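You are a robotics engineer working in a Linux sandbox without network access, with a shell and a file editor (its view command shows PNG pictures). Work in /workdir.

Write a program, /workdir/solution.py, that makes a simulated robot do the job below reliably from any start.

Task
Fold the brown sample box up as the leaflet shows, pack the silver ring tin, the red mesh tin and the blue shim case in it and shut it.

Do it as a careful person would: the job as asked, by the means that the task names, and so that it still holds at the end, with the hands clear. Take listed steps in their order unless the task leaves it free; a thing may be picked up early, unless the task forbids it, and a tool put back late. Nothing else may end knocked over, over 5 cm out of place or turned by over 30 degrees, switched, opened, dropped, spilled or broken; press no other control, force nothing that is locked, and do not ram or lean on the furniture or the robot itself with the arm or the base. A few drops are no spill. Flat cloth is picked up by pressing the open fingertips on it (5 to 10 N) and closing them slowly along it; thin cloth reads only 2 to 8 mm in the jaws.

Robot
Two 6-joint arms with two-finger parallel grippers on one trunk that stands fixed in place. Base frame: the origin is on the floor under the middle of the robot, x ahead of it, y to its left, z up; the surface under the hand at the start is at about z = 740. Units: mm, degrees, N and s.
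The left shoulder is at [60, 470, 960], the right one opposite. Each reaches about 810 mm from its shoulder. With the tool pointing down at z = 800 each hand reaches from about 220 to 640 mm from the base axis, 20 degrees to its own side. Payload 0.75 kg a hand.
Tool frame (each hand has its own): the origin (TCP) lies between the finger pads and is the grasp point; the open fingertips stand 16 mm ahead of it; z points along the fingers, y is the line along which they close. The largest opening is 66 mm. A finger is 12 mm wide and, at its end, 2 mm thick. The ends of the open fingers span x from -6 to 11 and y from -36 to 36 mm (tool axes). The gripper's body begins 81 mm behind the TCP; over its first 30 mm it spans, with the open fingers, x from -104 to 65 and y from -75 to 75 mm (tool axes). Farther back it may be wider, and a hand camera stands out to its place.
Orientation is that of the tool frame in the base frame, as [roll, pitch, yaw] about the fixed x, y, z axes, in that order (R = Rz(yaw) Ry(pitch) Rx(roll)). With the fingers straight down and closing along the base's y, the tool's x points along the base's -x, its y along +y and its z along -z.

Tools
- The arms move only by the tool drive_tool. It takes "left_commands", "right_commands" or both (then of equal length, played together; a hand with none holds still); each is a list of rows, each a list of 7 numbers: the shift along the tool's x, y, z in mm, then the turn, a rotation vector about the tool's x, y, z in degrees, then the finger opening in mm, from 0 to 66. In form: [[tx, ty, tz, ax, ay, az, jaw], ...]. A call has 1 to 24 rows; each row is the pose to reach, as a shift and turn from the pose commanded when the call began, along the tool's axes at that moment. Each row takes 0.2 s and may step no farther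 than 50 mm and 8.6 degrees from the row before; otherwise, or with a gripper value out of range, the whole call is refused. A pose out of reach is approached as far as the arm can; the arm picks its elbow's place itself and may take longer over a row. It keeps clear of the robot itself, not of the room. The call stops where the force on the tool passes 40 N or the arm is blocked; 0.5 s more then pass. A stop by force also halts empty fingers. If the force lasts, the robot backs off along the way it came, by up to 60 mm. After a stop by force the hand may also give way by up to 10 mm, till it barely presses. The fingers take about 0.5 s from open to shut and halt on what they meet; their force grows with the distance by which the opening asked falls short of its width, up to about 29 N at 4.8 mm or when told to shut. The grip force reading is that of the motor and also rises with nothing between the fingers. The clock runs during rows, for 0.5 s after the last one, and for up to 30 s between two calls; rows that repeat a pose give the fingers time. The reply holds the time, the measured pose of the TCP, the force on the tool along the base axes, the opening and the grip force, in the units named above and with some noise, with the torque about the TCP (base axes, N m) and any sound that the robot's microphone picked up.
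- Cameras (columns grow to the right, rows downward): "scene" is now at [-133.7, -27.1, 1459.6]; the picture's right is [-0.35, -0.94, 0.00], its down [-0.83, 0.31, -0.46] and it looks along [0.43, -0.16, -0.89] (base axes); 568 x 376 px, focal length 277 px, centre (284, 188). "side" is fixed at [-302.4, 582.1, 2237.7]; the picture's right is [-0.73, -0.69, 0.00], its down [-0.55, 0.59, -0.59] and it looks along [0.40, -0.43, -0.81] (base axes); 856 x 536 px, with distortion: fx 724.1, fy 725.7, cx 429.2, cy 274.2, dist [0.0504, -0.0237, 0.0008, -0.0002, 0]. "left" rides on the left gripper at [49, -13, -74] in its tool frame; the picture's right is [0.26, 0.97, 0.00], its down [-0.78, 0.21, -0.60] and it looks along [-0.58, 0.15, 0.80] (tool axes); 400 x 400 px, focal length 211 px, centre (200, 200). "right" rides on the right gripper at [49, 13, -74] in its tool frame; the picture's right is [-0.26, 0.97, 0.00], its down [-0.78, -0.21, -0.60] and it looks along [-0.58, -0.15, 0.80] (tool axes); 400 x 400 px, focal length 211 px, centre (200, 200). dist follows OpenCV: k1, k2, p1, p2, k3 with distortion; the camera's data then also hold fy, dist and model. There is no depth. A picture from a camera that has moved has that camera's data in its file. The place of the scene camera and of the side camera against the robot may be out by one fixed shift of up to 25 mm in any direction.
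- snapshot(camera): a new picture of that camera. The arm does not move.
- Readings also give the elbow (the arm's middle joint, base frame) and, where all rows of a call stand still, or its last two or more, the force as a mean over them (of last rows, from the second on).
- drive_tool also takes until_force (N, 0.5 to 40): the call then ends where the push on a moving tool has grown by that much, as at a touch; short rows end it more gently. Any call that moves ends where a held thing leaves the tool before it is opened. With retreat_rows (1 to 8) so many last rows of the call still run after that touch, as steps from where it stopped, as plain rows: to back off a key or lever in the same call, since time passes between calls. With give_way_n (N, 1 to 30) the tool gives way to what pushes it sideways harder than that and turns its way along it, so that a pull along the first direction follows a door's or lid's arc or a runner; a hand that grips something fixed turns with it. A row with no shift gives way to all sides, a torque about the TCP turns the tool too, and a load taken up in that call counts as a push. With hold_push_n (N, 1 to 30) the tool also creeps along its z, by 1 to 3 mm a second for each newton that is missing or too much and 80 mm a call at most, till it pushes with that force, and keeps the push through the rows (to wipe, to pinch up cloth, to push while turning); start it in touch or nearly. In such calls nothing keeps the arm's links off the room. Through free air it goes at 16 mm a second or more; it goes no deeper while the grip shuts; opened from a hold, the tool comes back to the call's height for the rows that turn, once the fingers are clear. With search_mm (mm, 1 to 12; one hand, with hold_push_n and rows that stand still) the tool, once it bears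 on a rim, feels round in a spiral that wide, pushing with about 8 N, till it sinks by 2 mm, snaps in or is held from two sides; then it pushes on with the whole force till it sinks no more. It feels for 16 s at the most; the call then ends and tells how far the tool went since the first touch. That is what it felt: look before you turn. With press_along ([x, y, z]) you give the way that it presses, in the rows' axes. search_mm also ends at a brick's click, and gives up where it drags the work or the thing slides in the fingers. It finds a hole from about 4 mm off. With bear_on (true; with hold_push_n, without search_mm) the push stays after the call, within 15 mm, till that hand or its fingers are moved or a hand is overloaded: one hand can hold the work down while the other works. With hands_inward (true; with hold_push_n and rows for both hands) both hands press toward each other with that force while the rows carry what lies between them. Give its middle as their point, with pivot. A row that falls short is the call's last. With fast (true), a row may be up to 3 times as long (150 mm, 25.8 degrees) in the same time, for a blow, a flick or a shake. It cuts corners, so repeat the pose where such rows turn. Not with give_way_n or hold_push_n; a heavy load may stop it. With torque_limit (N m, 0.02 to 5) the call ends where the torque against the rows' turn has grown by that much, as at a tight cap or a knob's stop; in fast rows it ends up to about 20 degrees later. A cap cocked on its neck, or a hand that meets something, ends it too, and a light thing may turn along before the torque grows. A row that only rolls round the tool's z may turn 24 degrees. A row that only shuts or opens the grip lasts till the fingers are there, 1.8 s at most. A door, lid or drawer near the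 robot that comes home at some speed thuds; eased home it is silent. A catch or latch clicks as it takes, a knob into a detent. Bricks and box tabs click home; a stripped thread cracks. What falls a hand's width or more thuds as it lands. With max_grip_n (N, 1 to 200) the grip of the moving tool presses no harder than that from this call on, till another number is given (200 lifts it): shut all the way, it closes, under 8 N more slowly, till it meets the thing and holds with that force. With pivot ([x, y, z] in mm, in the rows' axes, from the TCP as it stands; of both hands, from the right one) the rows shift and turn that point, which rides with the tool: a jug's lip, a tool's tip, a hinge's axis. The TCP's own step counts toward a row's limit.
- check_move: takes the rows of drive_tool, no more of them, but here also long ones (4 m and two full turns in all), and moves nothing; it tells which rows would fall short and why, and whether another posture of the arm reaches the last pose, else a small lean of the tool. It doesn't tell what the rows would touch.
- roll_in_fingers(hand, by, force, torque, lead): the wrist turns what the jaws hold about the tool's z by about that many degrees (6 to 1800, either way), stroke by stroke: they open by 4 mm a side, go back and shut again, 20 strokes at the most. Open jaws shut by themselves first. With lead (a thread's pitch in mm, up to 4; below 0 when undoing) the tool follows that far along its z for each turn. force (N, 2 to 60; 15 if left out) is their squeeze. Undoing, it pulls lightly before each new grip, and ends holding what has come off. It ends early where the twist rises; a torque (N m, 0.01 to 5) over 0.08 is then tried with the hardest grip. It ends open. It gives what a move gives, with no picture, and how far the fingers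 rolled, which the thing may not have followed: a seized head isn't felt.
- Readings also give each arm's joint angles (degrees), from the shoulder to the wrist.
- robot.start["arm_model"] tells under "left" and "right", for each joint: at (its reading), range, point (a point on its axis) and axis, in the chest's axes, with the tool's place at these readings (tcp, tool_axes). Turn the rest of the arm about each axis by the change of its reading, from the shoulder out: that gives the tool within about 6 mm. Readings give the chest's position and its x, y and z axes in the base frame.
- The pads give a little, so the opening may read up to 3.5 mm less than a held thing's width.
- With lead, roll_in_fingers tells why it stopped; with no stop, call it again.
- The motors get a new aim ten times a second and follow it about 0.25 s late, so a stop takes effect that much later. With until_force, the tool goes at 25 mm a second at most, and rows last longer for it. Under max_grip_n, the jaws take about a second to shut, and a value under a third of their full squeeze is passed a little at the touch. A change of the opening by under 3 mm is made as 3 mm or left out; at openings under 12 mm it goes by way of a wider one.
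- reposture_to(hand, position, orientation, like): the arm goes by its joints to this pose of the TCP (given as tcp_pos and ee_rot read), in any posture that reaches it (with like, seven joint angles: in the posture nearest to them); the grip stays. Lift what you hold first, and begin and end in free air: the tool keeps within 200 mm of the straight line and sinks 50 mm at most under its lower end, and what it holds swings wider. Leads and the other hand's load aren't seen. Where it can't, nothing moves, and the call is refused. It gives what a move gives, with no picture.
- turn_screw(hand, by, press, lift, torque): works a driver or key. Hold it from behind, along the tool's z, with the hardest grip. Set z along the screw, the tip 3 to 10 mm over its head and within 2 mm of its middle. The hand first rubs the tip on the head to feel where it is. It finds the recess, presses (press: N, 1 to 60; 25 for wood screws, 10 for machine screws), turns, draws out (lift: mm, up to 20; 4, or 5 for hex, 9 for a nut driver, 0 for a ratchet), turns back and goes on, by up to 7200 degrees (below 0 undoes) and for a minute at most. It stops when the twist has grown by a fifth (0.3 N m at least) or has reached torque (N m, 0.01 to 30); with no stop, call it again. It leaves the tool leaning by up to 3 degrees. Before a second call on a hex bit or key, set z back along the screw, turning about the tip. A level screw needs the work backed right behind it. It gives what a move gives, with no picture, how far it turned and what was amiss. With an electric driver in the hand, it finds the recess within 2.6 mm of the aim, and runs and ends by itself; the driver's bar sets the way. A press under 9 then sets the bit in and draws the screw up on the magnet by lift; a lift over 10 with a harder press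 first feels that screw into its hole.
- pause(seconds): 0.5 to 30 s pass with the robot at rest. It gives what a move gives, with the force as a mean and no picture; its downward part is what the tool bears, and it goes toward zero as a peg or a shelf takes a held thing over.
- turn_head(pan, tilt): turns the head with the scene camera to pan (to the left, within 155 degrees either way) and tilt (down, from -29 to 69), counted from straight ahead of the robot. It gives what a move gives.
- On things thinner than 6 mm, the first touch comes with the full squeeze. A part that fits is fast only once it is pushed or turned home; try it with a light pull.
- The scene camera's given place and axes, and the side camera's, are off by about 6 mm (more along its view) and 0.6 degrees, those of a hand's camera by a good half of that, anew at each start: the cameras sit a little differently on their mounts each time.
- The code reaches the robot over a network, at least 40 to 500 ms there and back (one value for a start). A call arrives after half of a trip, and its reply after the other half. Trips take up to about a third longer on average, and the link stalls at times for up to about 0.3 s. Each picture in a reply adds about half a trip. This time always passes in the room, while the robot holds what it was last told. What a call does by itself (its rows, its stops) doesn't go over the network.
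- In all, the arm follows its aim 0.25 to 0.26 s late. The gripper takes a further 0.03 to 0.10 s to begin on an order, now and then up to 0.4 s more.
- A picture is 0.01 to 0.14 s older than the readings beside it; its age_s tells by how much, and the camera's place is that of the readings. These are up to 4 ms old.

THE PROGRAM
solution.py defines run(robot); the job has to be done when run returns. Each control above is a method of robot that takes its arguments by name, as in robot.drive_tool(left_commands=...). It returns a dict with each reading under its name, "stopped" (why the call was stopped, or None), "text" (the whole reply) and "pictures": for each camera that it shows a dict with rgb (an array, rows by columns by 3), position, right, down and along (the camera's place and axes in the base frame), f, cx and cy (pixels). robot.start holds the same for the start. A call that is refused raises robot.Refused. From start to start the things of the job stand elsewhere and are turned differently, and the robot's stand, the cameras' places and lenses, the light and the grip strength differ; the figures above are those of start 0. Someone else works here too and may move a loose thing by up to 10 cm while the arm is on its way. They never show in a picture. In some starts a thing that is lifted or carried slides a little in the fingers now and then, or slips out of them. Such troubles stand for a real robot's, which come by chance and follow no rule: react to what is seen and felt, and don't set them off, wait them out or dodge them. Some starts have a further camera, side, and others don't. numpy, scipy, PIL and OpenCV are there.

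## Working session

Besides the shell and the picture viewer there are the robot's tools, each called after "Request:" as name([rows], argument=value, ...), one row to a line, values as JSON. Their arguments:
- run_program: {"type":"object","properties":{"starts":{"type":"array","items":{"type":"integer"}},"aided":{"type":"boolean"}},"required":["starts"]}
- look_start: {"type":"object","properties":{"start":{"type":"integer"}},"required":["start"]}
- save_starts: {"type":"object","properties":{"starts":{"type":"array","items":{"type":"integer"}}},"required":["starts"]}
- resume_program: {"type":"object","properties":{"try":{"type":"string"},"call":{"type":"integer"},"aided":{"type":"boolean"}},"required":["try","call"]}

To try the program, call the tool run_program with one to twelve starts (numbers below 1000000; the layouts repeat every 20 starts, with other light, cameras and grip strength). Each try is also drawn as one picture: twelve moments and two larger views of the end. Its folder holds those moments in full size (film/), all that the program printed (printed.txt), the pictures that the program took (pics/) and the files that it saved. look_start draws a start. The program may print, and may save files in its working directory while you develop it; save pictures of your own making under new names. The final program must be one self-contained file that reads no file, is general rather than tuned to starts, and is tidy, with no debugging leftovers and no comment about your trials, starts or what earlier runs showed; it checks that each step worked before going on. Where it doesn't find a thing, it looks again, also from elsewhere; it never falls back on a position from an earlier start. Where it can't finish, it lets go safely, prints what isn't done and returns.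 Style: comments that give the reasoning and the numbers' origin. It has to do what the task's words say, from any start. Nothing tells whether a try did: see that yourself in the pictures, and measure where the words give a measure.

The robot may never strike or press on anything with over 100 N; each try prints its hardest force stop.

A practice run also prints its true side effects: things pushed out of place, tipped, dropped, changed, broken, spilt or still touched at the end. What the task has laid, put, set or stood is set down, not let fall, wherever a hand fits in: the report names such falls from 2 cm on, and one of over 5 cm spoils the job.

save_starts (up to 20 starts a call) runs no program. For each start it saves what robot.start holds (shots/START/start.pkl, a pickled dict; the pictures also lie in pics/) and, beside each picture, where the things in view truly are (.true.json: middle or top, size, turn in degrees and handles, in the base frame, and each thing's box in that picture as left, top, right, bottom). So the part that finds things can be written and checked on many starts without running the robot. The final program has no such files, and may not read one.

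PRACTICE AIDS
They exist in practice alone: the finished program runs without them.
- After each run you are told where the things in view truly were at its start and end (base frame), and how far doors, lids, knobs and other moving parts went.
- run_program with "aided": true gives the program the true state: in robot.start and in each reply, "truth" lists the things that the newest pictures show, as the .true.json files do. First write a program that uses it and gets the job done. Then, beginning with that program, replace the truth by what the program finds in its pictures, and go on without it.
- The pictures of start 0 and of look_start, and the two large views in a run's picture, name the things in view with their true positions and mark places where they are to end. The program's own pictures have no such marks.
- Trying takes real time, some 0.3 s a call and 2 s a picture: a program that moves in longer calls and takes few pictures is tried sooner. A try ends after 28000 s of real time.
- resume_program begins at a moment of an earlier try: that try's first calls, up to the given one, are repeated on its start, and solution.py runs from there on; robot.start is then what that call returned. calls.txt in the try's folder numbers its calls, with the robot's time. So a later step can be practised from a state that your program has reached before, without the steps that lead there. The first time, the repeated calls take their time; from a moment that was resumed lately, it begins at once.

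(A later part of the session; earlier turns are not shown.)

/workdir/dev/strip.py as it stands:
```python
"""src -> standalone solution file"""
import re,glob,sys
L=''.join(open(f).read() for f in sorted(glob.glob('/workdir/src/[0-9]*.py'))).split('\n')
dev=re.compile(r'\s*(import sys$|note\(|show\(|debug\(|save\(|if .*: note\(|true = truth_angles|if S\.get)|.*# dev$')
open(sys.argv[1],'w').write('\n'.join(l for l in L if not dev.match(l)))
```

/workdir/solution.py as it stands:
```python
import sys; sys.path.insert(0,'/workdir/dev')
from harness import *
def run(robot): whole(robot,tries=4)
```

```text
truly, at the start (base frame, mm): brown sample box middle [314.0, -179.0, 741.0], turned -62.0 degrees; silver ring tin middle [223.0, 87.0, 749.0], turned -93.0 degrees; brown sample box inside top [316.0, -178.0, 743.0], turned -62.0 degrees; red mesh tin middle [247.0, -387.0, 749.0], turned -98.0 degrees; blue shim case middle [449.0, 100.0, 749.0], turned -47.0 degrees; brown sample box right side middle [368.0, -278.0, 741.0], turned to 0.0 degrees (shut 90.0, open 0.0); brown sample box right front ear middle [286.0, -323.0, 741.0], turned to -0.0 degrees (shut 90.0, open 0.0); sample box leaflet middle [557.0, -556.0, 873.0], turned -82.0 degrees; brown sample box right back ear middle [447.0, -235.0, 741.0], turned to 0.0 degrees (shut 90.0, open 0.0); brown sample box left back ear middle [339.0, -37.0, 741.0], turned to 0.0 degrees (shut 90.0, open 0.0); brown sample box left side middle [260.0, -80.0, 741.0], turned to 0.0 degrees (shut 90.0, open 0.0); brown sample box front wall middle [234.0, -222.0, 741.0], turned to -0.0 degrees (shut 90.0, open 0.0); brown sample box left lid wing middle [422.0, -3.0, 741.0], turned to 0.0 degrees (shut 90.0, open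 0.0); brown sample box wall top middle [212.0, -234.0, 741.0], turned to -0.0 degrees (shut 90.0, open 0.0); brown sample box inner wall middle [191.0, -246.0, 741.0], turned to -0.0 degrees (shut 90.0, open 0.0); brown sample box right lid wing middle [521.0, -184.0, 741.0], turned to 0.0 degrees (shut 90.0, open 0.0)
truly, at the end (base frame, mm): brown sample box middle [303.0, -3.0, 741.0], turned -80.0 degrees; silver ring tin middle [282.0, 42.0, 752.0], turned -139.0 degrees; brown sample box inside top [304.0, -3.0, 743.0], turned -80.0 degrees; red mesh tin middle [294.0, -55.0, 752.0], turned -58.0 degrees; blue shim case middle [332.0, -4.0, 752.0], turned -79.0 degrees; brown sample box left side middle [287.0, 87.0, 763.0], turned to 89.6 degrees (shut 90.0, open 0.0); brown sample box left lid wing middle [293.0, 82.0, 766.0], turned to 94.1 degrees (shut 90.0, open 0.0); brown sample box left back ear middle [356.0, 75.0, 763.0], turned to 89.3 degrees (shut 90.0, open 0.0); brown sample box lid middle [310.0, -2.0, 782.0], turned to 94.8 degrees (shut 90.0, open 0.0); brown sample box back wall middle [372.0, 9.0, 763.0], turned to 87.2 degrees (shut 90.0, open 0.0); brown sample box wall top middle [238.0, -14.0, 785.0], turned to 88.4 degrees (shut 90.0, open 0.0); brown sample box right side middle [318.0, -93.0, 763.0], turned to 89.6 degrees (shut 90.0, open 0.0); brown sample box right lid wing middle [322.0, -87.0, 766.0], turned to 92.1 degrees (shut 90.0, open 0.0); brown sample box lid flap middle [246.0, -13.0, 763.0], turned to 84.8 degrees (shut 90.0, open 0.0); brown sample box inner wall middle [241.0, -14.0, 764.0], turned to 90.7 degrees (shut 90.0, open 0.0); brown sample box right front ear middle [249.0, -78.0, 763.0], turned to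 89.5 degrees (shut 90.0, open 0.0)
truly, parts that move: brown sample box right side turns from 90 (shut) to 0 (open) degrees: 0 at the start, 0 to 147.1 on the way, 89.6 at the end; brown sample box right front ear turns from 90 (shut) to 0 (open) degrees: -0 at the start, -30.2 to 139 on the way, 89.5 at the end; brown sample box right back ear turns from 90 (shut) to 0 (open) degrees: 0 at the start, -30.2 to 140.5 on the way, 89.3 at the end; brown sample box left back ear turns from 90 (shut) to 0 (open) degrees: 0 at the start, -27.9 to 140.6 on the way, 89.3 at the end; brown sample box left side turns from 90 (shut) to 0 (open) degrees: 0 at the start, 0 to 146.6 on the way, 89.6 at the end; brown sample box front wall turns from 90 (shut) to 0 (open) degrees: -0 at the start, -0.1 to 90.4 on the way, 89.3 at the end; brown sample box left lid wing turns from 90 (shut) to 0 (open) degrees: 0 at the start, 0 to 158.4 on the way, 94.1 at the end; brown sample box wall top turns from 90 (shut) to 0 (open) degrees: -0 at the start, -0.1 to 97 on the way, 88.4 at the end

start 72: the program ran to its end; ended at 1396 s after 481 calls; force stops 0; side effects: none; picture: runs/080_start72/film.png
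truly, at the start (base frame, mm): brown sample box middle [384.0, -180.0, 741.0], turned -82.0 degrees; silver ring tin middle [246.0, 71.0, 749.0], turned -68.0 degrees; brown sample box inside top [386.0, -179.0, 743.0], turned -82.0 degrees; red mesh tin middle [338.0, -389.0, 749.0], turned -99.0 degrees; blue shim case middle [490.0, 48.0, 749.0], turned -115.0 degrees; brown sample box right front ear middle [307.0, -304.0, 741.0], turned to -0.0 degrees (shut 90.0, open 0.0); brown sample box right side middle [399.0, -292.0, 741.0], turned to 0.0 degrees (shut 90.0, open 0.0); brown sample box front wall middle [294.0, -192.0, 741.0], turned to -0.0 degrees (shut 90.0, open 0.0); brown sample box wall top middle [269.0, -195.0, 741.0], turned to -0.0 degrees (shut 90.0, open 0.0); brown sample box inner wall middle [245.0, -198.0, 741.0], turned to 0.0 degrees (shut 90.0, open 0.0); brown sample box right back ear middle [488.0, -280.0, 741.0], turned to 0.0 degrees (shut 90.0, open 0.0); brown sample box left side middle [369.0, -68.0, 741.0], turned to 0.0 degrees (shut 90.0, open 0.0); brown sample box back wall middle [474.0, -168.0, 741.0], turned to -0.0 degrees (shut 90.0, open 0.0); brown sample box left front ear middle [277.0, -80.0, 741.0], turned to -0.0 degrees (shut 90.0, open 0.0); brown sample box left back ear middle [459.0, -56.0, 741.0], turned to 0.0 degrees (shut 90.0, open 0.0); brown sample box right lid wing middle [575.0, -258.0, 741.0], turned to 0.0 degrees (shut 90.0, open 0.0)
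truly, at the end (base frame, mm): brown sample box middle [303.0, -6.0, 741.0], turned -80.0 degrees; silver ring tin middle [283.0, 40.0, 752.0], turned -129.0 degrees; brown sample box inside top [305.0, -6.0, 743.0], turned -80.0 degrees; red mesh tin middle [296.0, -61.0, 752.0], turned -130.0 degrees; blue shim case middle [333.0, -6.0, 752.0], turned -80.0 degrees; brown sample box left side middle [287.0, 84.0, 763.0], turned to 89.5 degrees (shut 90.0, open 0.0); brown sample box left lid wing middle [293.0, 79.0, 767.0], turned to 96.0 degrees (shut 90.0, open 0.0); brown sample box left back ear middle [356.0, 72.0, 763.0], turned to 89.3 degrees (shut 90.0, open 0.0); brown sample box left front ear middle [227.0, 46.0, 763.0], turned to 89.5 degrees (shut 90.0, open 0.0); brown sample box lid middle [310.0, -5.0, 783.0], turned to 93.9 degrees (shut 90.0, open 0.0); brown sample box right side middle [319.0, -96.0, 763.0], turned to 89.6 degrees (shut 90.0, open 0.0); brown sample box right lid wing middle [323.0, -89.0, 767.0], turned to 97.9 degrees (shut 90.0, open 0.0); brown sample box right front ear middle [250.0, -81.0, 763.0], turned to 89.5 degrees (shut 90.0, open 0.0); brown sample box back wall middle [372.0, 6.0, 763.0], turned to 87.2 degrees (shut 90.0, open 0.0); brown sample box wall top middle [238.0, -18.0, 785.0], turned to 88.8 degrees (shut 90.0, open 0.0); brown sample box lid flap middle [246.0, -16.0, 765.0], turned to 85.6 degrees (shut 90.0, open 0.0)
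truly, parts that move: brown sample box right front ear turns from 90 (shut) to 0 (open) degrees: -0 at the start, -32.2 to 139 on the way, 89.5 at the end; brown sample box right side turns from 90 (shut) to 0 (open) degrees: 0 at the start, -0.1 to 147.5 on the way, 89.6 at the end; brown sample box front wall turns from 90 (shut) to 0 (open) degrees: -0 at the start, -0.1 to 91.2 on the way, 89.3 at the end; brown sample box wall top turns from 90 (shut) to 0 (open) degrees: -0 at the start, -0 to 98 on the way, 88.8 at the end; brown sample box inner wall turns from 90 (shut) to 0 (open) degrees: 0 at the start, 0 to 108.5 on the way, 90.2 at the end; brown sample box right back ear turns from 90 (shut) to 0 (open) degrees: 0 at the start, -32.2 to 147.2 on the way, 89.3 at the end; brown sample box left side turns from 90 (shut) to 0 (open) degrees: 0 at the start, 0 to 145.6 on the way, 89.5 at the end; brown sample box back wall turns from 90 (shut) to 0 (open) degrees: -0 at the start, -0.6 to 90.6 on the way, 87.2 at the end

start 73: the program ran to its end; ended at 1525 s after 522 calls; force stops 0; side effects: none; picture: runs/080_start73/film.png
truly, at the start (base frame, mm): brown sample box middle [374.0, -135.0, 741.0], turned -95.0 degrees; silver ring tin middle [300.0, 104.0, 749.0], turned -88.0 degrees; brown sample box inside top [376.0, -135.0, 743.0], turned -95.0 degrees; red mesh tin middle [312.0, -331.0, 749.0], turned -108.0 degrees; blue shim case middle [373.0, 88.0, 749.0], turned -101.0 degrees; brown sample box left side middle [385.0, -22.0, 741.0], turned to 0.0 degrees (shut 90.0, open 0.0); brown sample box left front ear middle [293.0, -13.0, 741.0], turned to -0.0 degrees (shut 90.0, open 0.0); brown sample box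 right side middle [364.0, -247.0, 741.0], turned to 0.0 degrees (shut 90.0, open 0.0); brown sample box right back ear middle [453.0, -256.0, 741.0], turned to 0.0 degrees (shut 90.0, open 0.0); brown sample box left back ear middle [475.0, -31.0, 741.0], turned to 0.0 degrees (shut 90.0, open 0.0); brown sample box right front ear middle [271.0, -238.0, 741.0], turned to -0.0 degrees (shut 90.0, open 0.0); brown sample box back wall middle [465.0, -143.0, 741.0], turned to -0.0 degrees (shut 90.0, open 0.0); brown sample box front wall middle [284.0, -126.0, 741.0], turned to -0.0 degrees (shut 90.0, open 0.0); brown sample box right lid wing middle [543.0, -254.0, 741.0], turned to 0.0 degrees (shut 90.0, open 0.0); brown sample box wall top middle [259.0, -124.0, 741.0], turned to -0.0 degrees (shut 90.0, open 0.0); brown sample box inner wall middle [235.0, -121.0, 741.0], turned to 0.0 degrees (shut 90.0, open 0.0)
truly, at the end (base frame, mm): brown sample box middle [298.0, -9.0, 741.0], turned -79.0 degrees; silver ring tin middle [275.0, 38.0, 752.0], turned -74.0 degrees; brown sample box inside top [300.0, -9.0, 743.0], turned -79.0 degrees; red mesh tin middle [287.0, -66.0, 752.0], turned -79.0 degrees; blue shim case middle [328.0, -11.0, 752.0], turned -80.0 degrees; brown sample box left side middle [281.0, 81.0, 763.0], turned to 89.7 degrees (shut 90.0, open 0.0); brown sample box left lid wing middle [288.0, 75.0, 765.0], turned to 98.3 degrees (shut 90.0, open 0.0); brown sample box left back ear middle [351.0, 69.0, 763.0], turned to 89.3 degrees (shut 90.0, open 0.0); brown sample box left front ear middle [222.0, 42.0, 763.0], turned to 89.5 degrees (shut 90.0, open 0.0); brown sample box lid middle [305.0, -8.0, 781.0], turned to 95.6 degrees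 (shut 90.0, open 0.0); brown sample box right side middle [315.0, -99.0, 763.0], turned to 90.0 degrees (shut 90.0, open 0.0); brown sample box back wall middle [367.0, 4.0, 763.0], turned to 87.3 degrees (shut 90.0, open 0.0); brown sample box right lid wing middle [319.0, -92.0, 765.0], turned to 96.7 degrees (shut 90.0, open 0.0); brown sample box right front ear middle [245.0, -85.0, 763.0], turned to 89.5 degrees (shut 90.0, open 0.0); brown sample box wall top middle [233.0, -22.0, 785.0], turned to 89.3 degrees (shut 90.0, open 0.0); brown sample box inner wall middle [237.0, -21.0, 763.0], turned to 89.7 degrees (shut 90.0, open 0.0)
truly, parts that move: brown sample box left side turns from 90 (shut) to 0 (open) degrees: 0 at the start, 0 to 145.3 on the way, 89.7 at the end; brown sample box left front ear turns from 90 (shut) to 0 (open) degrees: -0 at the start, -26 to 143 on the way, 89.5 at the end; brown sample box right side turns from 90 (shut) to 0 (open) degrees: 0 at the start, 0 to 147.3 on the way, 90 at the end; brown sample box right back ear turns from 90 (shut) to 0 (open) degrees: 0 at the start, -31.4 to 144.4 on the way, 89.4 at the end; brown sample box left back ear turns from 90 (shut) to 0 (open) degrees: 0 at the start, -26 to 141.2 on the way, 89.3 at the end; brown sample box right front ear turns from 90 (shut) to 0 (open) degrees: -0 at the start, -31.4 to 140.8 on the way, 89.5 at the end; brown sample box back wall turns from 90 (shut) to 0 (open) degrees: -0 at the start, -0.6 to 90.6 on the way, 87.3 at the end; brown sample box front wall turns from 90 (shut) to 0 (open) degrees: -0 at the start, -0.1 to 91.5 on the way, 89.3 at the end

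start 75: the program ran to its end; ended at 1543 s after 535 calls; force stops 0; side effects: none; picture: runs/080_start75/film.png
truly, at the start (base frame, mm): brown sample box middle [394.0, -175.0, 741.0], turned -110.0 degrees; silver ring tin middle [281.0, 9.0, 749.0], turned -98.0 degrees; brown sample box inside top [395.0, -175.0, 743.0], turned -110.0 degrees; red mesh tin middle [260.0, -428.0, 749.0], turned -96.0 degrees; blue shim case middle [504.0, 41.0, 749.0], turned -83.0 degrees; brown sample box left front ear middle [344.0, -37.0, 741.0], turned to -0.0 degrees (shut 90.0, open 0.0); brown sample box inner wall middle [262.0, -127.0, 741.0], turned to 0.0 degrees (shut 90.0, open 0.0); brown sample box wall top middle [285.0, -135.0, 741.0], turned to -0.0 degrees (shut 90.0, open 0.0); brown sample box front wall middle [308.0, -144.0, 741.0], turned to -0.0 degrees (shut 90.0, open 0.0); brown sample box left side middle [432.0, -68.0, 741.0], turned to 0.0 degrees (shut 90.0, open 0.0); brown sample box right front ear middle [268.0, -250.0, 741.0], turned to -0.0 degrees (shut 90.0, open 0.0); brown sample box left back ear middle [516.0, -99.0, 741.0], turned to 0.0 degrees (shut 90.0, open 0.0); brown sample box back wall middle [479.0, -205.0, 741.0], turned to -0.0 degrees (shut 90.0, open 0.0); brown sample box right side middle [355.0, -281.0, 741.0], turned to 0.0 degrees (shut 90.0, open 0.0); brown sample box right back ear middle [440.0, -311.0, 741.0], turned to 0.0 degrees (shut 90.0, open 0.0); brown sample box right lid wing middle [527.0, -332.0, 741.0], turned to 0.0 degrees (shut 90.0, open 0.0)
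truly, at the end (base frame, mm): brown sample box middle [305.0, -45.0, 741.0], turned -79.0 degrees; silver ring tin middle [282.0, 2.0, 752.0], turned -128.0 degrees; brown sample box inside top [307.0, -44.0, 743.0], turned -79.0 degrees; red mesh tin middle [299.0, -96.0, 752.0], turned -53.0 degrees; blue shim case middle [334.0, -44.0, 752.0], turned -79.0 degrees; brown sample box left side middle [287.0, 45.0, 763.0], turned to 89.6 degrees (shut 90.0, open 0.0); brown sample box left lid wing middle [293.0, 41.0, 766.0], turned to 94.0 degrees (shut 90.0, open 0.0); brown sample box right side middle [323.0, -134.0, 763.0], turned to 89.7 degrees (shut 90.0, open 0.0); brown sample box right lid wing middle [327.0, -126.0, 766.0], turned to 100.5 degrees (shut 90.0, open 0.0); brown sample box right front ear middle [253.0, -121.0, 763.0], turned to 89.5 degrees (shut 90.0, open 0.0); brown sample box left back ear middle [357.0, 34.0, 763.0], turned to 89.3 degrees (shut 90.0, open 0.0); brown sample box left front ear middle [228.0, 6.0, 763.0], turned to 89.5 degrees (shut 90.0, open 0.0); brown sample box right back ear middle [383.0, -98.0, 763.0], turned to 89.3 degrees (shut 90.0, open 0.0); brown sample box wall top middle [241.0, -58.0, 785.0], turned to 88.5 degrees (shut 90.0, open 0.0); brown sample box front wall middle [237.0, -58.0, 763.0], turned to 89.3 degrees (shut 90.0, open 0.0); brown sample box inner wall middle [244.0, -57.0, 764.0], turned to 90.6 degrees (shut 90.0, open 0.0)
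truly, parts that move: brown sample box left front ear turns from 90 (shut) to 0 (open) degrees: -0 at the start, -30.7 to 143.9 on the way, 89.5 at the end; brown sample box inner wall turns from 90 (shut) to 0 (open) degrees: 0 at the start, 0 to 108 on the way, 90.6 at the end; brown sample box wall top turns from 90 (shut) to 0 (open) degrees: -0 at the start, -0.1 to 97.6 on the way, 88.5 at the end; brown sample box front wall turns from 90 (shut) to 0 (open) degrees: -0 at the start, -0.1 to 90.7 on the way, 89.3 at the end; brown sample box left side turns from 90 (shut) to 0 (open) degrees: 0 at the start, 0 to 147.2 on the way, 89.6 at the end; brown sample box right front ear turns from 90 (shut) to 0 (open) degrees: -0 at the start, -32.2 to 140.3 on the way, 89.5 at the end; brown sample box left back ear turns from 90 (shut) to 0 (open) degrees: 0 at the start, -30.7 to 137.2 on the way, 89.3 at the end; brown sample box back wall turns from 90 (shut) to 0 (open) degrees: -0 at the start, -0.6 to 90.6 on the way, 87.2 at the end
```

```bash
cd /workdir && for d in runs/080_*; do echo "== $d $(cat $d/printed.txt | head -3 | cut -c1-150)"; grep -h "TROUBLE\|Traceback" $d/log.txt | cut -c1-110; grep -h "!!" $d/log.txt | grep -vi "click" | cut -c1-170 | head -5; done
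```

```text
== runs/080_start63 
[301]   !! drive_tool ['stopped in row 9 (right hand): the held thing left the tool; the commanded pose is now the measured one']
[336]   !! drive_tool ['stopped in row 23 (left hand): the held thing left the tool; the commanded pose is now the measured one']
== runs/080_start64 
[292]   !! drive_tool ['stopped in row 4 (right hand): the held thing left the tool; the commanded pose is now the measured one']
== runs/080_start65 
[281]   !! drive_tool ['stopped in row 5 (right hand): the held thing left the tool; the commanded pose is now the measured one']
[284]   !! drive_tool ['stopped in row 3 (right hand): the held thing left the tool; the commanded pose is now the measured one']
== runs/080_start66 
[295]   !! drive_tool ['stopped in row 2 (right hand): the held thing left the tool; the commanded pose is now the measured one']
[328]   !! drive_tool ['stopped in row 19 (left hand): the held thing left the tool; the commanded pose is now the measured one']
== runs/080_start67 
[289]   !! drive_tool ['stopped in row 2 (right hand): the held thing left the tool; the commanded pose is now the measured one']
[324]   !! drive_tool ['stopped in row 22 (left hand): the held thing left the tool; the commanded pose is now the measured one']
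== runs/080_start68 
[297]   !! drive_tool ['stopped in row 2 (right hand): the held thing left the tool; the commanded pose is now the measured one']
[457]   !! drive_tool ['stopped in row 9 (left hand): the held thing left the tool; the commanded pose is now the measured one']
== runs/080_start69 
[58]   !! drive_tool ['stopped in row 4 (left hand): the held thing left the tool; the commanded pose is now the measured one']
[335]   !! drive_tool ['stopped in row 22 (left hand): the held thing left the tool; the commanded pose is now the measured one']
== runs/080_start70 
[322]   !! drive_tool ['stopped in row 19 (left hand): the held thing left the tool; the commanded pose is now the measured one']
== runs/080_start71 
[297]   !! drive_tool ['stopped in row 9 (right hand): the held thing left the tool; the commanded pose is now the measured one']
[330]   !! drive_tool ['stopped in row 23 (left hand): the held thing left the tool; the commanded pose is now the measured one']
== runs/080_start72 
[275]   !! drive_tool ['stopped in row 5 (right hand): the held thing left the tool; the commanded pose is now the measured one']
[278]   !! drive_tool ['stopped in row 2 (right hand): the held thing left the tool; the commanded pose is now the measured one']
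== runs/080_start73 
[300]   !! drive_tool ['stopped in row 5 (right hand): the held thing left the tool; the commanded pose is now the measured one']
[303]   !! drive_tool ['stopped in row 2 (right hand): the held thing left the tool; the commanded pose is now the measured one']
[337]   !! drive_tool ['stopped in row 22 (left hand): the held thing left the tool; the commanded pose is now the measured one']
== runs/080_start75 
[306]   !! drive_tool ['stopped in row 3 (right hand): the held thing left the tool; the commanded pose is now the measured one']
[457]   !! drive_tool ['stopped in row 6 (right hand): the held thing left the tool; the commanded pose is now the measured one']
```

View /workdir/runs/080_start75/film.png

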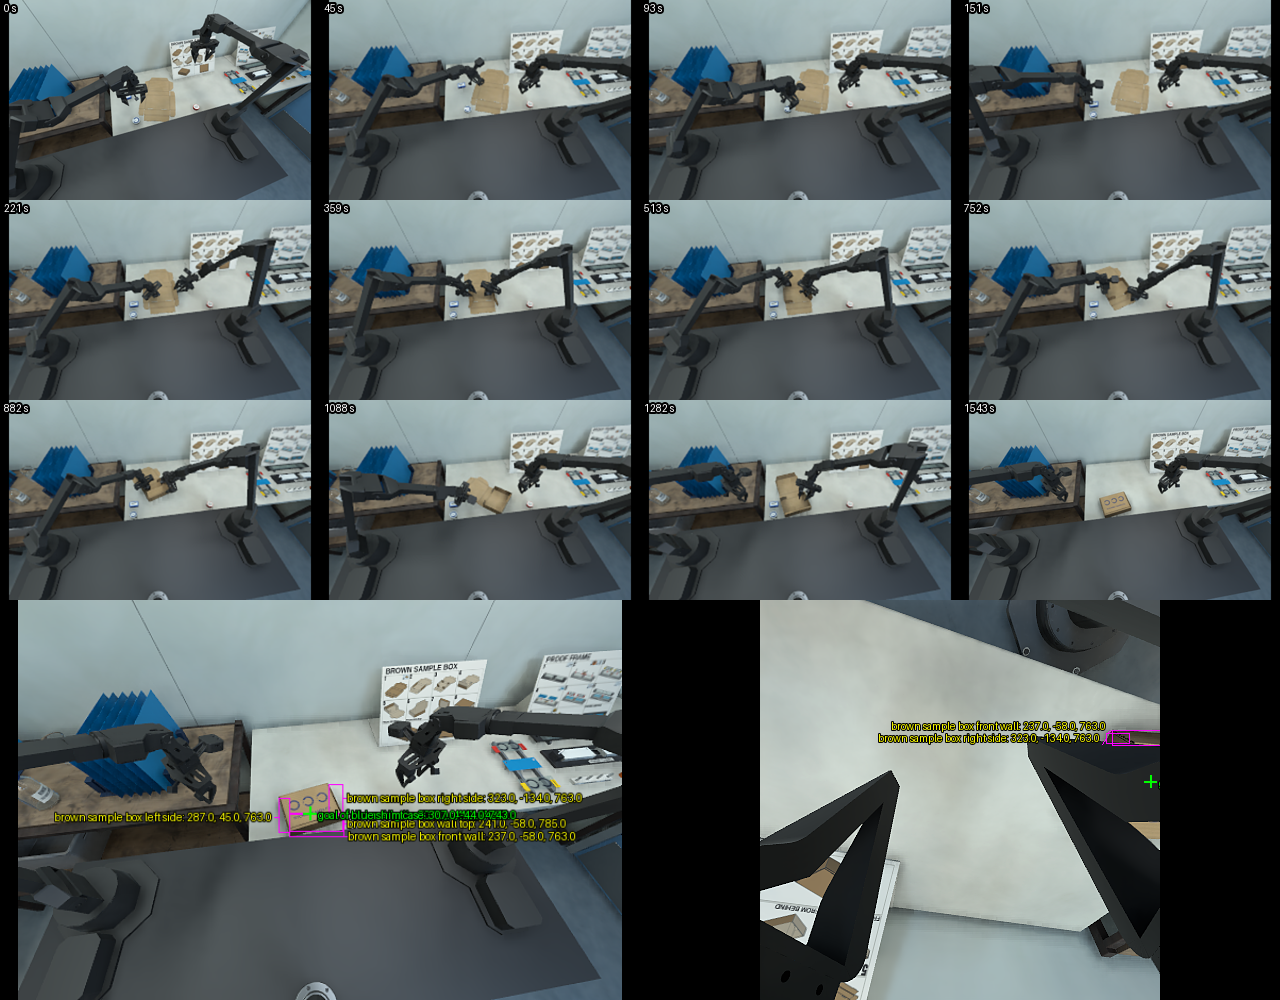

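```bash
cd /workdir && for p in "69 5[5-9]|6[0-9]" "68 45[4-9]|46[0-9]" "75 45[4-9]|46[0-9]"; do set -- $p; echo == $1; grep -E "^\[($2)\]" runs/080_start$1/log.txt | cut -c1-150 | head -14; done; python3 dev/strip.py solution.py && python3 dev/lint.py solution.py; wc solution.py; grep -n -i -E "trial|earlier run|practice|truth|debug|TODO|print\(|open\(|pickle" solution.py
```

```text
== 69
[55] at grasp l tip [ -9.  210.4   4.2] err [ 0.2  1.2 -0.7] F [-1.   2.5  2.6] jaw 66.0 T[325, -165, 741] 11 t0 
[56] gripped l tip [ -9.4 212.1   3. ] err [-0.2  2.9 -1.9] F [-0.9  0.7  3.1] jaw 53.0 T[325, -165, 741] 11 t0 
[58]   !! drive_tool ['stopped in row 4 (left hand): the held thing left the tool; the commanded pose is now the measured one']
[58] down l tip [-13.5 276.6  15.5] err [0. 0. 0.] F [0.1 0.7 0.5] jaw 1.8 T[325, -165, 741] 11 t0 
[60] after False silver ring tin [  34.3 -108.3  -90. ] 0.89
[64] hover silver ring tin (10, -60, -30) [ 0.  -0.5  0. ] 0.94
[68] at grasp l tip [ -2.9 222.8   4.7] err [ 0.5 -0.4 -0.2] F [-2.6  6.1  2.2] jaw 66.0 T[325, -165, 741] 11 t0 
[69] gripped l tip [ -2.8 222.7   4.6] err [ 0.6 -0.5 -0.3] F [-3.   7.1  2.9] jaw 52.8 T[325, -165, 741] 11 t0 
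== 68
[454] at grasp l tip [ 52.1 146.2   5.9] err [ 2.1 -3.1  1.9] F [ 1.2 -1.8  2.5] jaw 56.0 T[305, 3, 741] 11 t0 back=45 flap=63 front=89 inner=89 lbe=8
[455] gripped l tip [ 50.  148.3   4.2] err [ 0.  -1.   0.2] F [-3.2  3.3  3.9] jaw 39.2 T[305, 3, 741] 11 t0 back=45 flap=63 front=89 inner=89 lbe=86
[457]   !! drive_tool ['stopped in row 9 (left hand): the held thing left the tool; the commanded pose is now the measured one']
[457] down l tip [28.7 -8.9 60.2] err [0. 0. 0.] F [ 1.3 -3.5 -0.8] jaw 0.0 T[305, 3, 741] 11 t0 back=45 flap=63? front=89 inner=89 lbe=86 lfe=90? ls=
[459] after False blue shim case [-3.9 39.4 -1.8] 0.91
[467] hover blue shim case None [ 2.   0.5 -1. ] 0.89
== 75
[455] at grasp r tip [-131.4 -365.8    5.9] err [ 0.1 -0.7  0.2] F [-4.1  0.4  3.1] jaw 61.7 T[310, -44, 741] 12 t0 back=42 flap=63 front=89? inner=90
[456] gripped r tip [-130.3 -366.1    5.1] err [ 1.2 -1.  -0.6] F [-2.8  0.6  1.7] jaw 44.7 T[310, -44, 741] 12 t0 back=42 flap=63 front=89? inner=90 
[457]   !! drive_tool ['stopped in row 6 (right hand): the held thing left the tool; the commanded pose is now the measured one']
[457] down r tip [-130.  -365.9   54. ] err [0. 0. 0.] F [-2.3  0.5  1.1] jaw 5.3 T[310, -44, 741] 12 t0 back=42 flap=63 front=89? inner=90 lbe=85 lfe
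[459] after False red mesh tin [ -45.8 -334.8  -12.1] 0.97
[463] hover red mesh tin (20, 15, 60) [0.5 0.  0. ] 0.99
[467] at grasp r tip [-136.3 -368.9    4.9] err [-3.9 -0.  -0.8] F [-2.1 -1.4  2.7] jaw 61.9 T[310, -44, 741] 12 t0 back=42 flap=63 front=89? inner=90
[468] gripped r tip [-136.2 -368.9    4.8] err [-3.8  0.1 -0.9] F [ 1.1 -0.5  4.9] jaw 44.7 T[310, -44, 741] 12 t0 back=42 flap=63 front=89? inner=90 
never called run
no doc residuals
undefined set() unused imports set()
unused consts set()
  2219  15187 120349 solution.py
1142:                print(f"{step.__name__}: {trouble}")
2217:            print("Not done:", ", ".join(name for name, *_ in steps[done:]))
2219:    print("The box is folded, packed and shut.")
```

```bash
cd /workdir && sed -n 1,60p solution.py; tail -45 solution.py
```

```text
"""Fold the flat sample box as its leaflet shows, pack the three things in it and shut it.

The arms know their own pose only to some millimetres and degrees, and the card is 3 mm thick. So the
program first calibrates both arms and their cameras on the flat blank, whose outline is known. From
then on it keeps a model of the box (its place and the angle of each crease), plans the hands' paths
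from that model, and corrects it from a hand's picture after each fold. There is no force sensor, but
the joints are springs: a force is made by leading the command beyond the contact.

The leaflet's order: side walls up, four ears in, front wall up and rolled over its ears until the
tabs click, back wall, wings and flap, lid shut. Units are mm, degrees, N and s.
"""

import re
from contextlib import suppress
from functools import partial
from itertools import product

import cv2
import numpy as np
from scipy.ndimage import map_coordinates
from scipy.spatial import cKDTree
from scipy.spatial.distance import cdist
from scipy.spatial.transform import Rotation


class Trouble(Exception):
    """A step could not be done or did not take."""


class Stopped(Trouble):
    """The robot ended a move early."""


# ---------------------------------------------------------------- geometry

def vec(*values):
    return np.array(values, float)


X, Y, Z = np.eye(3)
NO_FORCE = np.zeros(3)


def unit(v):
    return v / np.linalg.norm(v, axis=-1, keepdims=True)


def cos(degrees):
    return np.cos(np.radians(degrees))


def sin(degrees):
    return np.sin(np.radians(degrees))


def wrap(angle, period=360.0):
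    """The angle brought within half a period of zero."""
    return (angle + period / 2) % period - period / 2


        self.lift_off(arm, holder)
        self.box = box.but(back=88, lid=90, flap=88)
        self.check_lid()

    def check_lid(self):
        """See that the lid lies within 8 degrees of level, once it has had time to spring up."""
        self.go_home(self.right)
        self.rig.pause(5)
        self.find_box(self.left, 0)
        self.measure(self.left, {"back": (35, 95), "lid": (30, 95)}, 0, 60, 220)
        if self.box.angles["back"] + self.box.angles["lid"] < 172:
            raise Trouble("the lid does not stay shut")
        self.go_home(self.left)

    # ---- the whole job

    def steps(self):
        """The leaflet's steps in their order, each with what it achieves."""
        left, right = self.left, self.right
        return [("finding the box", self.calibrate),
                ("making room", self.clear_bench),
                *[(f"the {arm.name} side", self.raise_side, arm) for arm in (right, left)],
                *[(f"the {arm.name} {end} ear", self.fold_ear, arm, end)
                  for end in ("front", "back") for arm in (left, right)],
                ("the front wall", self.fold_front),
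                ("the back wall's crease", self.crease_back),
                ("the left wing", self.fold_wing, left),
                ("the flap", self.fold_flap),
                ("the right wing", self.fold_wing, right),
                ("the back wall", self.raise_back),
                *[(f"packing the {item.name}", self.pack, item) for item in self.items],
                ("shutting the lid", self.shut)]


def run(robot):
    """Do the steps in turn; if one fails for good, the hands have let go and the rest is named."""
    job = Job(robot)
    steps = job.steps()
    for done, (_, step, *arguments) in enumerate(steps):
        try:
            job.persist(step, *arguments)
        except Trouble:
            print("Not done:", ", ".join(name for name, *_ in steps[done:]))
            return
    print("The box is folded, packed and shut.")
```

```bash
cd /workdir && cp solution.py backup/solution_081.py
```

```text
(no output)
```

Request:
run_program(starts=[74,76,77,78,79,80,81,82,83,84,85,95])

```text
start 74: the program ran to its end; ended at 1627 s after 489 calls; force stops 0; side effects: none; picture: runs/081_start74/film.png
truly, at the start (base frame, mm): brown sample box middle [385.0, -159.0, 741.0], turned -95.0 degrees; silver ring tin middle [326.0, 136.0, 749.0], turned -80.0 degrees; brown sample box inside top [387.0, -159.0, 743.0], turned -95.0 degrees; red mesh tin middle [303.0, -395.0, 749.0], turned -93.0 degrees; blue shim case middle [403.0, 78.0, 749.0], turned -102.0 degrees; brown sample box right side middle [375.0, -271.0, 741.0], turned to 0.0 degrees (shut 90.0, open 0.0); brown sample box right front ear middle [282.0, -263.0, 741.0], turned to -0.0 degrees (shut 90.0, open 0.0); brown sample box front wall middle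 [295.0, -151.0, 741.0], turned to -0.0 degrees (shut 90.0, open 0.0); brown sample box wall top middle [270.0, -148.0, 741.0], turned to -0.0 degrees (shut 90.0, open 0.0); brown sample box inner wall middle [246.0, -146.0, 741.0], turned to 0.0 degrees (shut 90.0, open 0.0); brown sample box right back ear middle [465.0, -279.0, 741.0], turned to 0.0 degrees (shut 90.0, open 0.0); brown sample box back wall middle [475.0, -167.0, 741.0], turned to -0.0 degrees (shut 90.0, open 0.0); brown sample box left front ear middle [303.0, -38.0, 741.0], turned to -0.0 degrees (shut 90.0, open 0.0); brown sample box left side middle [395.0, -46.0, 741.0], turned to 0.0 degrees (shut 90.0, open 0.0); brown sample box right lid wing middle [554.0, -277.0, 741.0], turned to 0.0 degrees (shut 90.0, open 0.0); brown sample box lid middle [561.0, -175.0, 741.0], turned to -0.0 degrees (shut 90.0, open 0.0)
truly, at the end (base frame, mm): brown sample box middle [300.0, 2.0, 741.0], turned -80.0 degrees; silver ring tin middle [278.0, 49.0, 752.0], turned -127.0 degrees; brown sample box inside top [302.0, 3.0, 743.0], turned -80.0 degrees; red mesh tin middle [296.0, -48.0, 752.0], turned -79.0 degrees; blue shim case middle [331.0, -1.0, 752.0], turned -78.0 degrees; brown sample box left side middle [284.0, 93.0, 763.0], turned to 89.6 degrees (shut 90.0, open 0.0); brown sample box left lid wing middle [290.0, 88.0, 766.0], turned to 92.4 degrees (shut 90.0, open 0.0); brown sample box left back ear middle [353.0, 80.0, 763.0], turned to 89.3 degrees (shut 90.0, open 0.0); brown sample box left front ear middle [224.0, 54.0, 763.0], turned to 89.5 degrees (shut 90.0, open 0.0); brown sample box lid middle [307.0, 4.0, 782.0], turned to 95.2 degrees (shut 90.0, open 0.0); brown sample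 box back wall middle [369.0, 15.0, 763.0], turned to 87.2 degrees (shut 90.0, open 0.0); brown sample box wall top middle [235.0, -9.0, 785.0], turned to 89.4 degrees (shut 90.0, open 0.0); brown sample box lid flap middle [243.0, -8.0, 762.0], turned to 84.3 degrees (shut 90.0, open 0.0); brown sample box inner wall middle [239.0, -9.0, 763.0], turned to 89.7 degrees (shut 90.0, open 0.0); brown sample box right side middle [317.0, -88.0, 763.0], turned to 89.9 degrees (shut 90.0, open 0.0); brown sample box front wall middle [232.0, -10.0, 763.0], turned to 89.3 degrees (shut 90.0, open 0.0)
truly, parts that move: brown sample box right side turns from 90 (shut) to 0 (open) degrees: 0 at the start, 0 to 147.1 on the way, 89.9 at the end; brown sample box right front ear turns from 90 (shut) to 0 (open) degrees: -0 at the start, -30.2 to 137.4 on the way, 89.5 at the end; brown sample box front wall turns from 90 (shut) to 0 (open) degrees: -0 at the start, -0.1 to 90.9 on the way, 89.3 at the end; brown sample box wall top turns from 90 (shut) to 0 (open) degrees: -0 at the start, -0.1 to 97.7 on the way, 89.4 at the end; brown sample box inner wall turns from 90 (shut) to 0 (open) degrees: 0 at the start, 0 to 106.6 on the way, 89.7 at the end; brown sample box right back ear turns from 90 (shut) to 0 (open) degrees: 0 at the start, -30.1 to 144.5 on the way, 89.3 at the end; brown sample box back wall turns from 90 (shut) to 0 (open) degrees: -0 at the start, -0.6 to 90.6 on the way, 87.2 at the end; brown sample box left front ear turns from 90 (shut) to 0 (open) degrees: -0 at the start, -27.9 to 139.7 on the way, 89.5 at the end
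The box is folded, packed and shut.

start 76: the program ran to its end; ended at 1473 s after 506 calls; force stops 0; side effects: none; picture: runs/081_start76/film.png
truly, at the start (base frame, mm): brown sample box middle [366.0, -154.0, 741.0], turned -95.0 degrees; silver ring tin middle [317.0, 134.0, 749.0], turned -72.0 degrees; brown sample box inside top [368.0, -154.0, 743.0], turned -95.0 degrees; red mesh tin middle [253.0, -381.0, 749.0], turned -65.0 degrees; blue shim case middle [476.0, 77.0, 749.0], turned -56.0 degrees; brown sample box right back ear middle [446.0, -274.0, 741.0], turned to 0.0 degrees (shut 90.0, open 0.0); brown sample box right side middle [357.0, -267.0, 741.0], turned to 0.0 degrees (shut 90.0, open 0.0); sample box leaflet middle [600.0, -517.0, 873.0], turned -98.0 degrees; brown sample box right lid wing middle [536.0, -272.0, 741.0], turned to 0.0 degrees (shut 90.0, open 0.0); brown sample box left side middle [376.0, -41.0, 741.0], turned to 0.0 degrees (shut 90.0, open 0.0); brown sample box left front ear middle [283.0, -34.0, 741.0], turned to -0.0 degrees (shut 90.0, open 0.0); brown sample box right front ear middle [264.0, -259.0, 741.0], turned to -0.0 degrees (shut 90.0, open 0.0); brown sample box back wall middle [457.0, -162.0, 741.0], turned to -0.0 degrees (shut 90.0, open 0.0); brown sample box lid middle [542.0, -169.0, 741.0], turned to -0.0 degrees (shut 90.0, open 0.0); brown sample box left back ear middle [465.0, -49.0, 741.0], turned to 0.0 degrees (shut 90.0, open 0.0); brown sample box lid flap middle [623.0, -176.0, 741.0], turned to 0.0 degrees (shut 90.0, open 0.0)
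truly, at the end (base frame, mm): brown sample box middle [305.0, -12.0, 741.0], turned -79.0 degrees; silver ring tin middle [281.0, 34.0, 752.0], turned -73.0 degrees; brown sample box inside top [307.0, -12.0, 743.0], turned -79.0 degrees; red mesh tin middle [301.0, -65.0, 752.0], turned -36.0 degrees; blue shim case middle [335.0, -12.0, 752.0], turned -79.0 degrees; brown sample box left side middle [288.0, 77.0, 763.0], turned to 89.7 degrees (shut 90.0, open 0.0); brown sample box left lid wing middle [294.0, 73.0, 765.0], turned to 92.2 degrees (shut 90.0, open 0.0); brown sample box left back ear middle [357.0, 66.0, 763.0], turned to 89.3 degrees (shut 90.0, open 0.0); brown sample box left front ear middle [228.0, 38.0, 763.0], turned to 89.5 degrees (shut 90.0, open 0.0); brown sample box right side middle [323.0, -102.0, 763.0], turned to 89.7 degrees (shut 90.0, open 0.0); brown sample box lid middle [312.0, -11.0, 781.0], turned to 95.7 degrees (shut 90.0, open 0.0); brown sample box right lid wing middle [327.0, -96.0, 765.0], turned to 92.5 degrees (shut 90.0, open 0.0); brown sample box right front ear middle [253.0, -88.0, 763.0], turned to 89.5 degrees (shut 90.0, open 0.0); brown sample box back wall middle [374.0, 1.0, 763.0], turned to 87.3 degrees (shut 90.0, open 0.0); brown sample box wall top middle [240.0, -25.0, 785.0], turned to 87.9 degrees (shut 90.0, open 0.0); brown sample box inner wall middle [244.0, -24.0, 764.0], turned to 91.1 degrees (shut 90.0, open 0.0)
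truly, parts that move: brown sample box right back ear turns from 90 (shut) to 0 (open) degrees: 0 at the start, -27.9 to 140.3 on the way, 89.3 at the end; brown sample box right side turns from 90 (shut) to 0 (open) degrees: 0 at the start, 0 to 146.4 on the way, 89.7 at the end; brown sample box right lid wing turns from 90 (shut) to 0 (open) degrees: 0 at the start, 0 to 156.3 on the way, 92.5 at the end; brown sample box left side turns from 90 (shut) to 0 (open) degrees: 0 at the start, 0 to 147.1 on the way, 89.7 at the end; brown sample box left front ear turns from 90 (shut) to 0 (open) degrees: -0 at the start, -30.4 to 144.3 on the way, 89.5 at the end; brown sample box right front ear turns from 90 (shut) to 0 (open) degrees: -0 at the start, -27.9 to 139.4 on the way, 89.5 at the end; brown sample box back wall turns from 90 (shut) to 0 (open) degrees: -0 at the start, -0.6 to 90.6 on the way, 87.3 at the end; brown sample box lid turns from 90 (shut) to 0 (open) degrees: -0 at the start, -2.8 to 95.7 on the way, 95.7 at the end
The box is folded, packed and shut.

start 77: the program ran to its end; ended at 1503 s after 501 calls; force stops 0; side effects: none; picture: runs/081_start77/film.png
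truly, at the start (base frame, mm): brown sample box middle [336.0, -136.0, 741.0], turned -100.0 degrees; silver ring tin middle [268.0, 105.0, 749.0], turned -117.0 degrees; brown sample box inside top [338.0, -137.0, 743.0], turned -100.0 degrees; red mesh tin middle [222.0, -355.0, 749.0], turned -121.0 degrees; blue shim case middle [506.0, 29.0, 749.0], turned -63.0 degrees; brown sample box left side middle [355.0, -25.0, 741.0], turned to 0.0 degrees (shut 90.0, open 0.0); brown sample box right back ear middle [406.0, -263.0, 741.0], turned to 0.0 degrees (shut 90.0, open 0.0); brown sample box left front ear middle [263.0, -10.0, 741.0], turned to -0.0 degrees (shut 90.0, open 0.0); brown sample box right side middle [317.0, -248.0, 741.0], turned to 0.0 degrees (shut 90.0, open 0.0); brown sample box left back ear middle [444.0, -40.0, 741.0], turned to 0.0 degrees (shut 90.0, open 0.0); brown sample box right lid wing middle [495.0, -268.0, 741.0], turned to 0.0 degrees (shut 90.0, open 0.0); brown sample box back wall middle [426.0, -152.0, 741.0], turned to -0.0 degrees (shut 90.0, open 0.0); brown sample box right front ear middle [226.0, -232.0, 741.0], turned to -0.0 degrees (shut 90.0, open 0.0); brown sample box front wall middle [247.0, -121.0, 741.0], turned to -0.0 degrees (shut 90.0, open 0.0); brown sample box lid middle [510.0, -166.0, 741.0], turned to -0.0 degrees (shut 90.0, open 0.0); brown sample box wall top middle [222.0, -117.0, 741.0], turned to -0.0 degrees (shut 90.0, open 0.0)
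truly, at the end (base frame, mm): brown sample box middle [310.0, 3.0, 741.0], turned -80.0 degrees; silver ring tin middle [287.0, 51.0, 752.0], turned -148.0 degrees; brown sample box inside top [312.0, 4.0, 743.0], turned -80.0 degrees; red mesh tin middle [302.0, -50.0, 752.0], turned 178.0 degrees; blue shim case middle [340.0, 2.0, 752.0], turned -80.0 degrees; brown sample box left side middle [295.0, 94.0, 763.0], turned to 89.6 degrees (shut 90.0, open 0.0); brown sample box left lid wing middle [300.0, 87.0, 765.0], turned to 101.7 degrees (shut 90.0, open 0.0); brown sample box left back ear middle [364.0, 81.0, 763.0], turned to 90.1 degrees (shut 90.0, open 0.0); brown sample box left front ear middle [234.0, 56.0, 763.0], turned to 89.5 degrees (shut 90.0, open 0.0); brown sample box lid middle [316.0, 4.0, 781.0], turned to 94.3 degrees (shut 90.0, open 0.0); brown sample box back wall middle [379.0, 15.0, 763.0], turned to 88.6 degrees (shut 90.0, open 0.0); brown sample box wall top middle [245.0, -8.0, 785.0], turned to 88.9 degrees (shut 90.0, open 0.0); brown sample box right side middle [326.0, -87.0, 763.0], turned to 89.5 degrees (shut 90.0, open 0.0); brown sample box right lid wing middle [329.0, -81.0, 765.0], turned to 91.0 degrees (shut 90.0, open 0.0); brown sample box inner wall middle [249.0, -7.0, 764.0], turned to 90.2 degrees (shut 90.0, open 0.0); brown sample box lid flap middle [253.0, -7.0, 761.0], turned to 85.5 degrees (shut 90.0, open 0.0)
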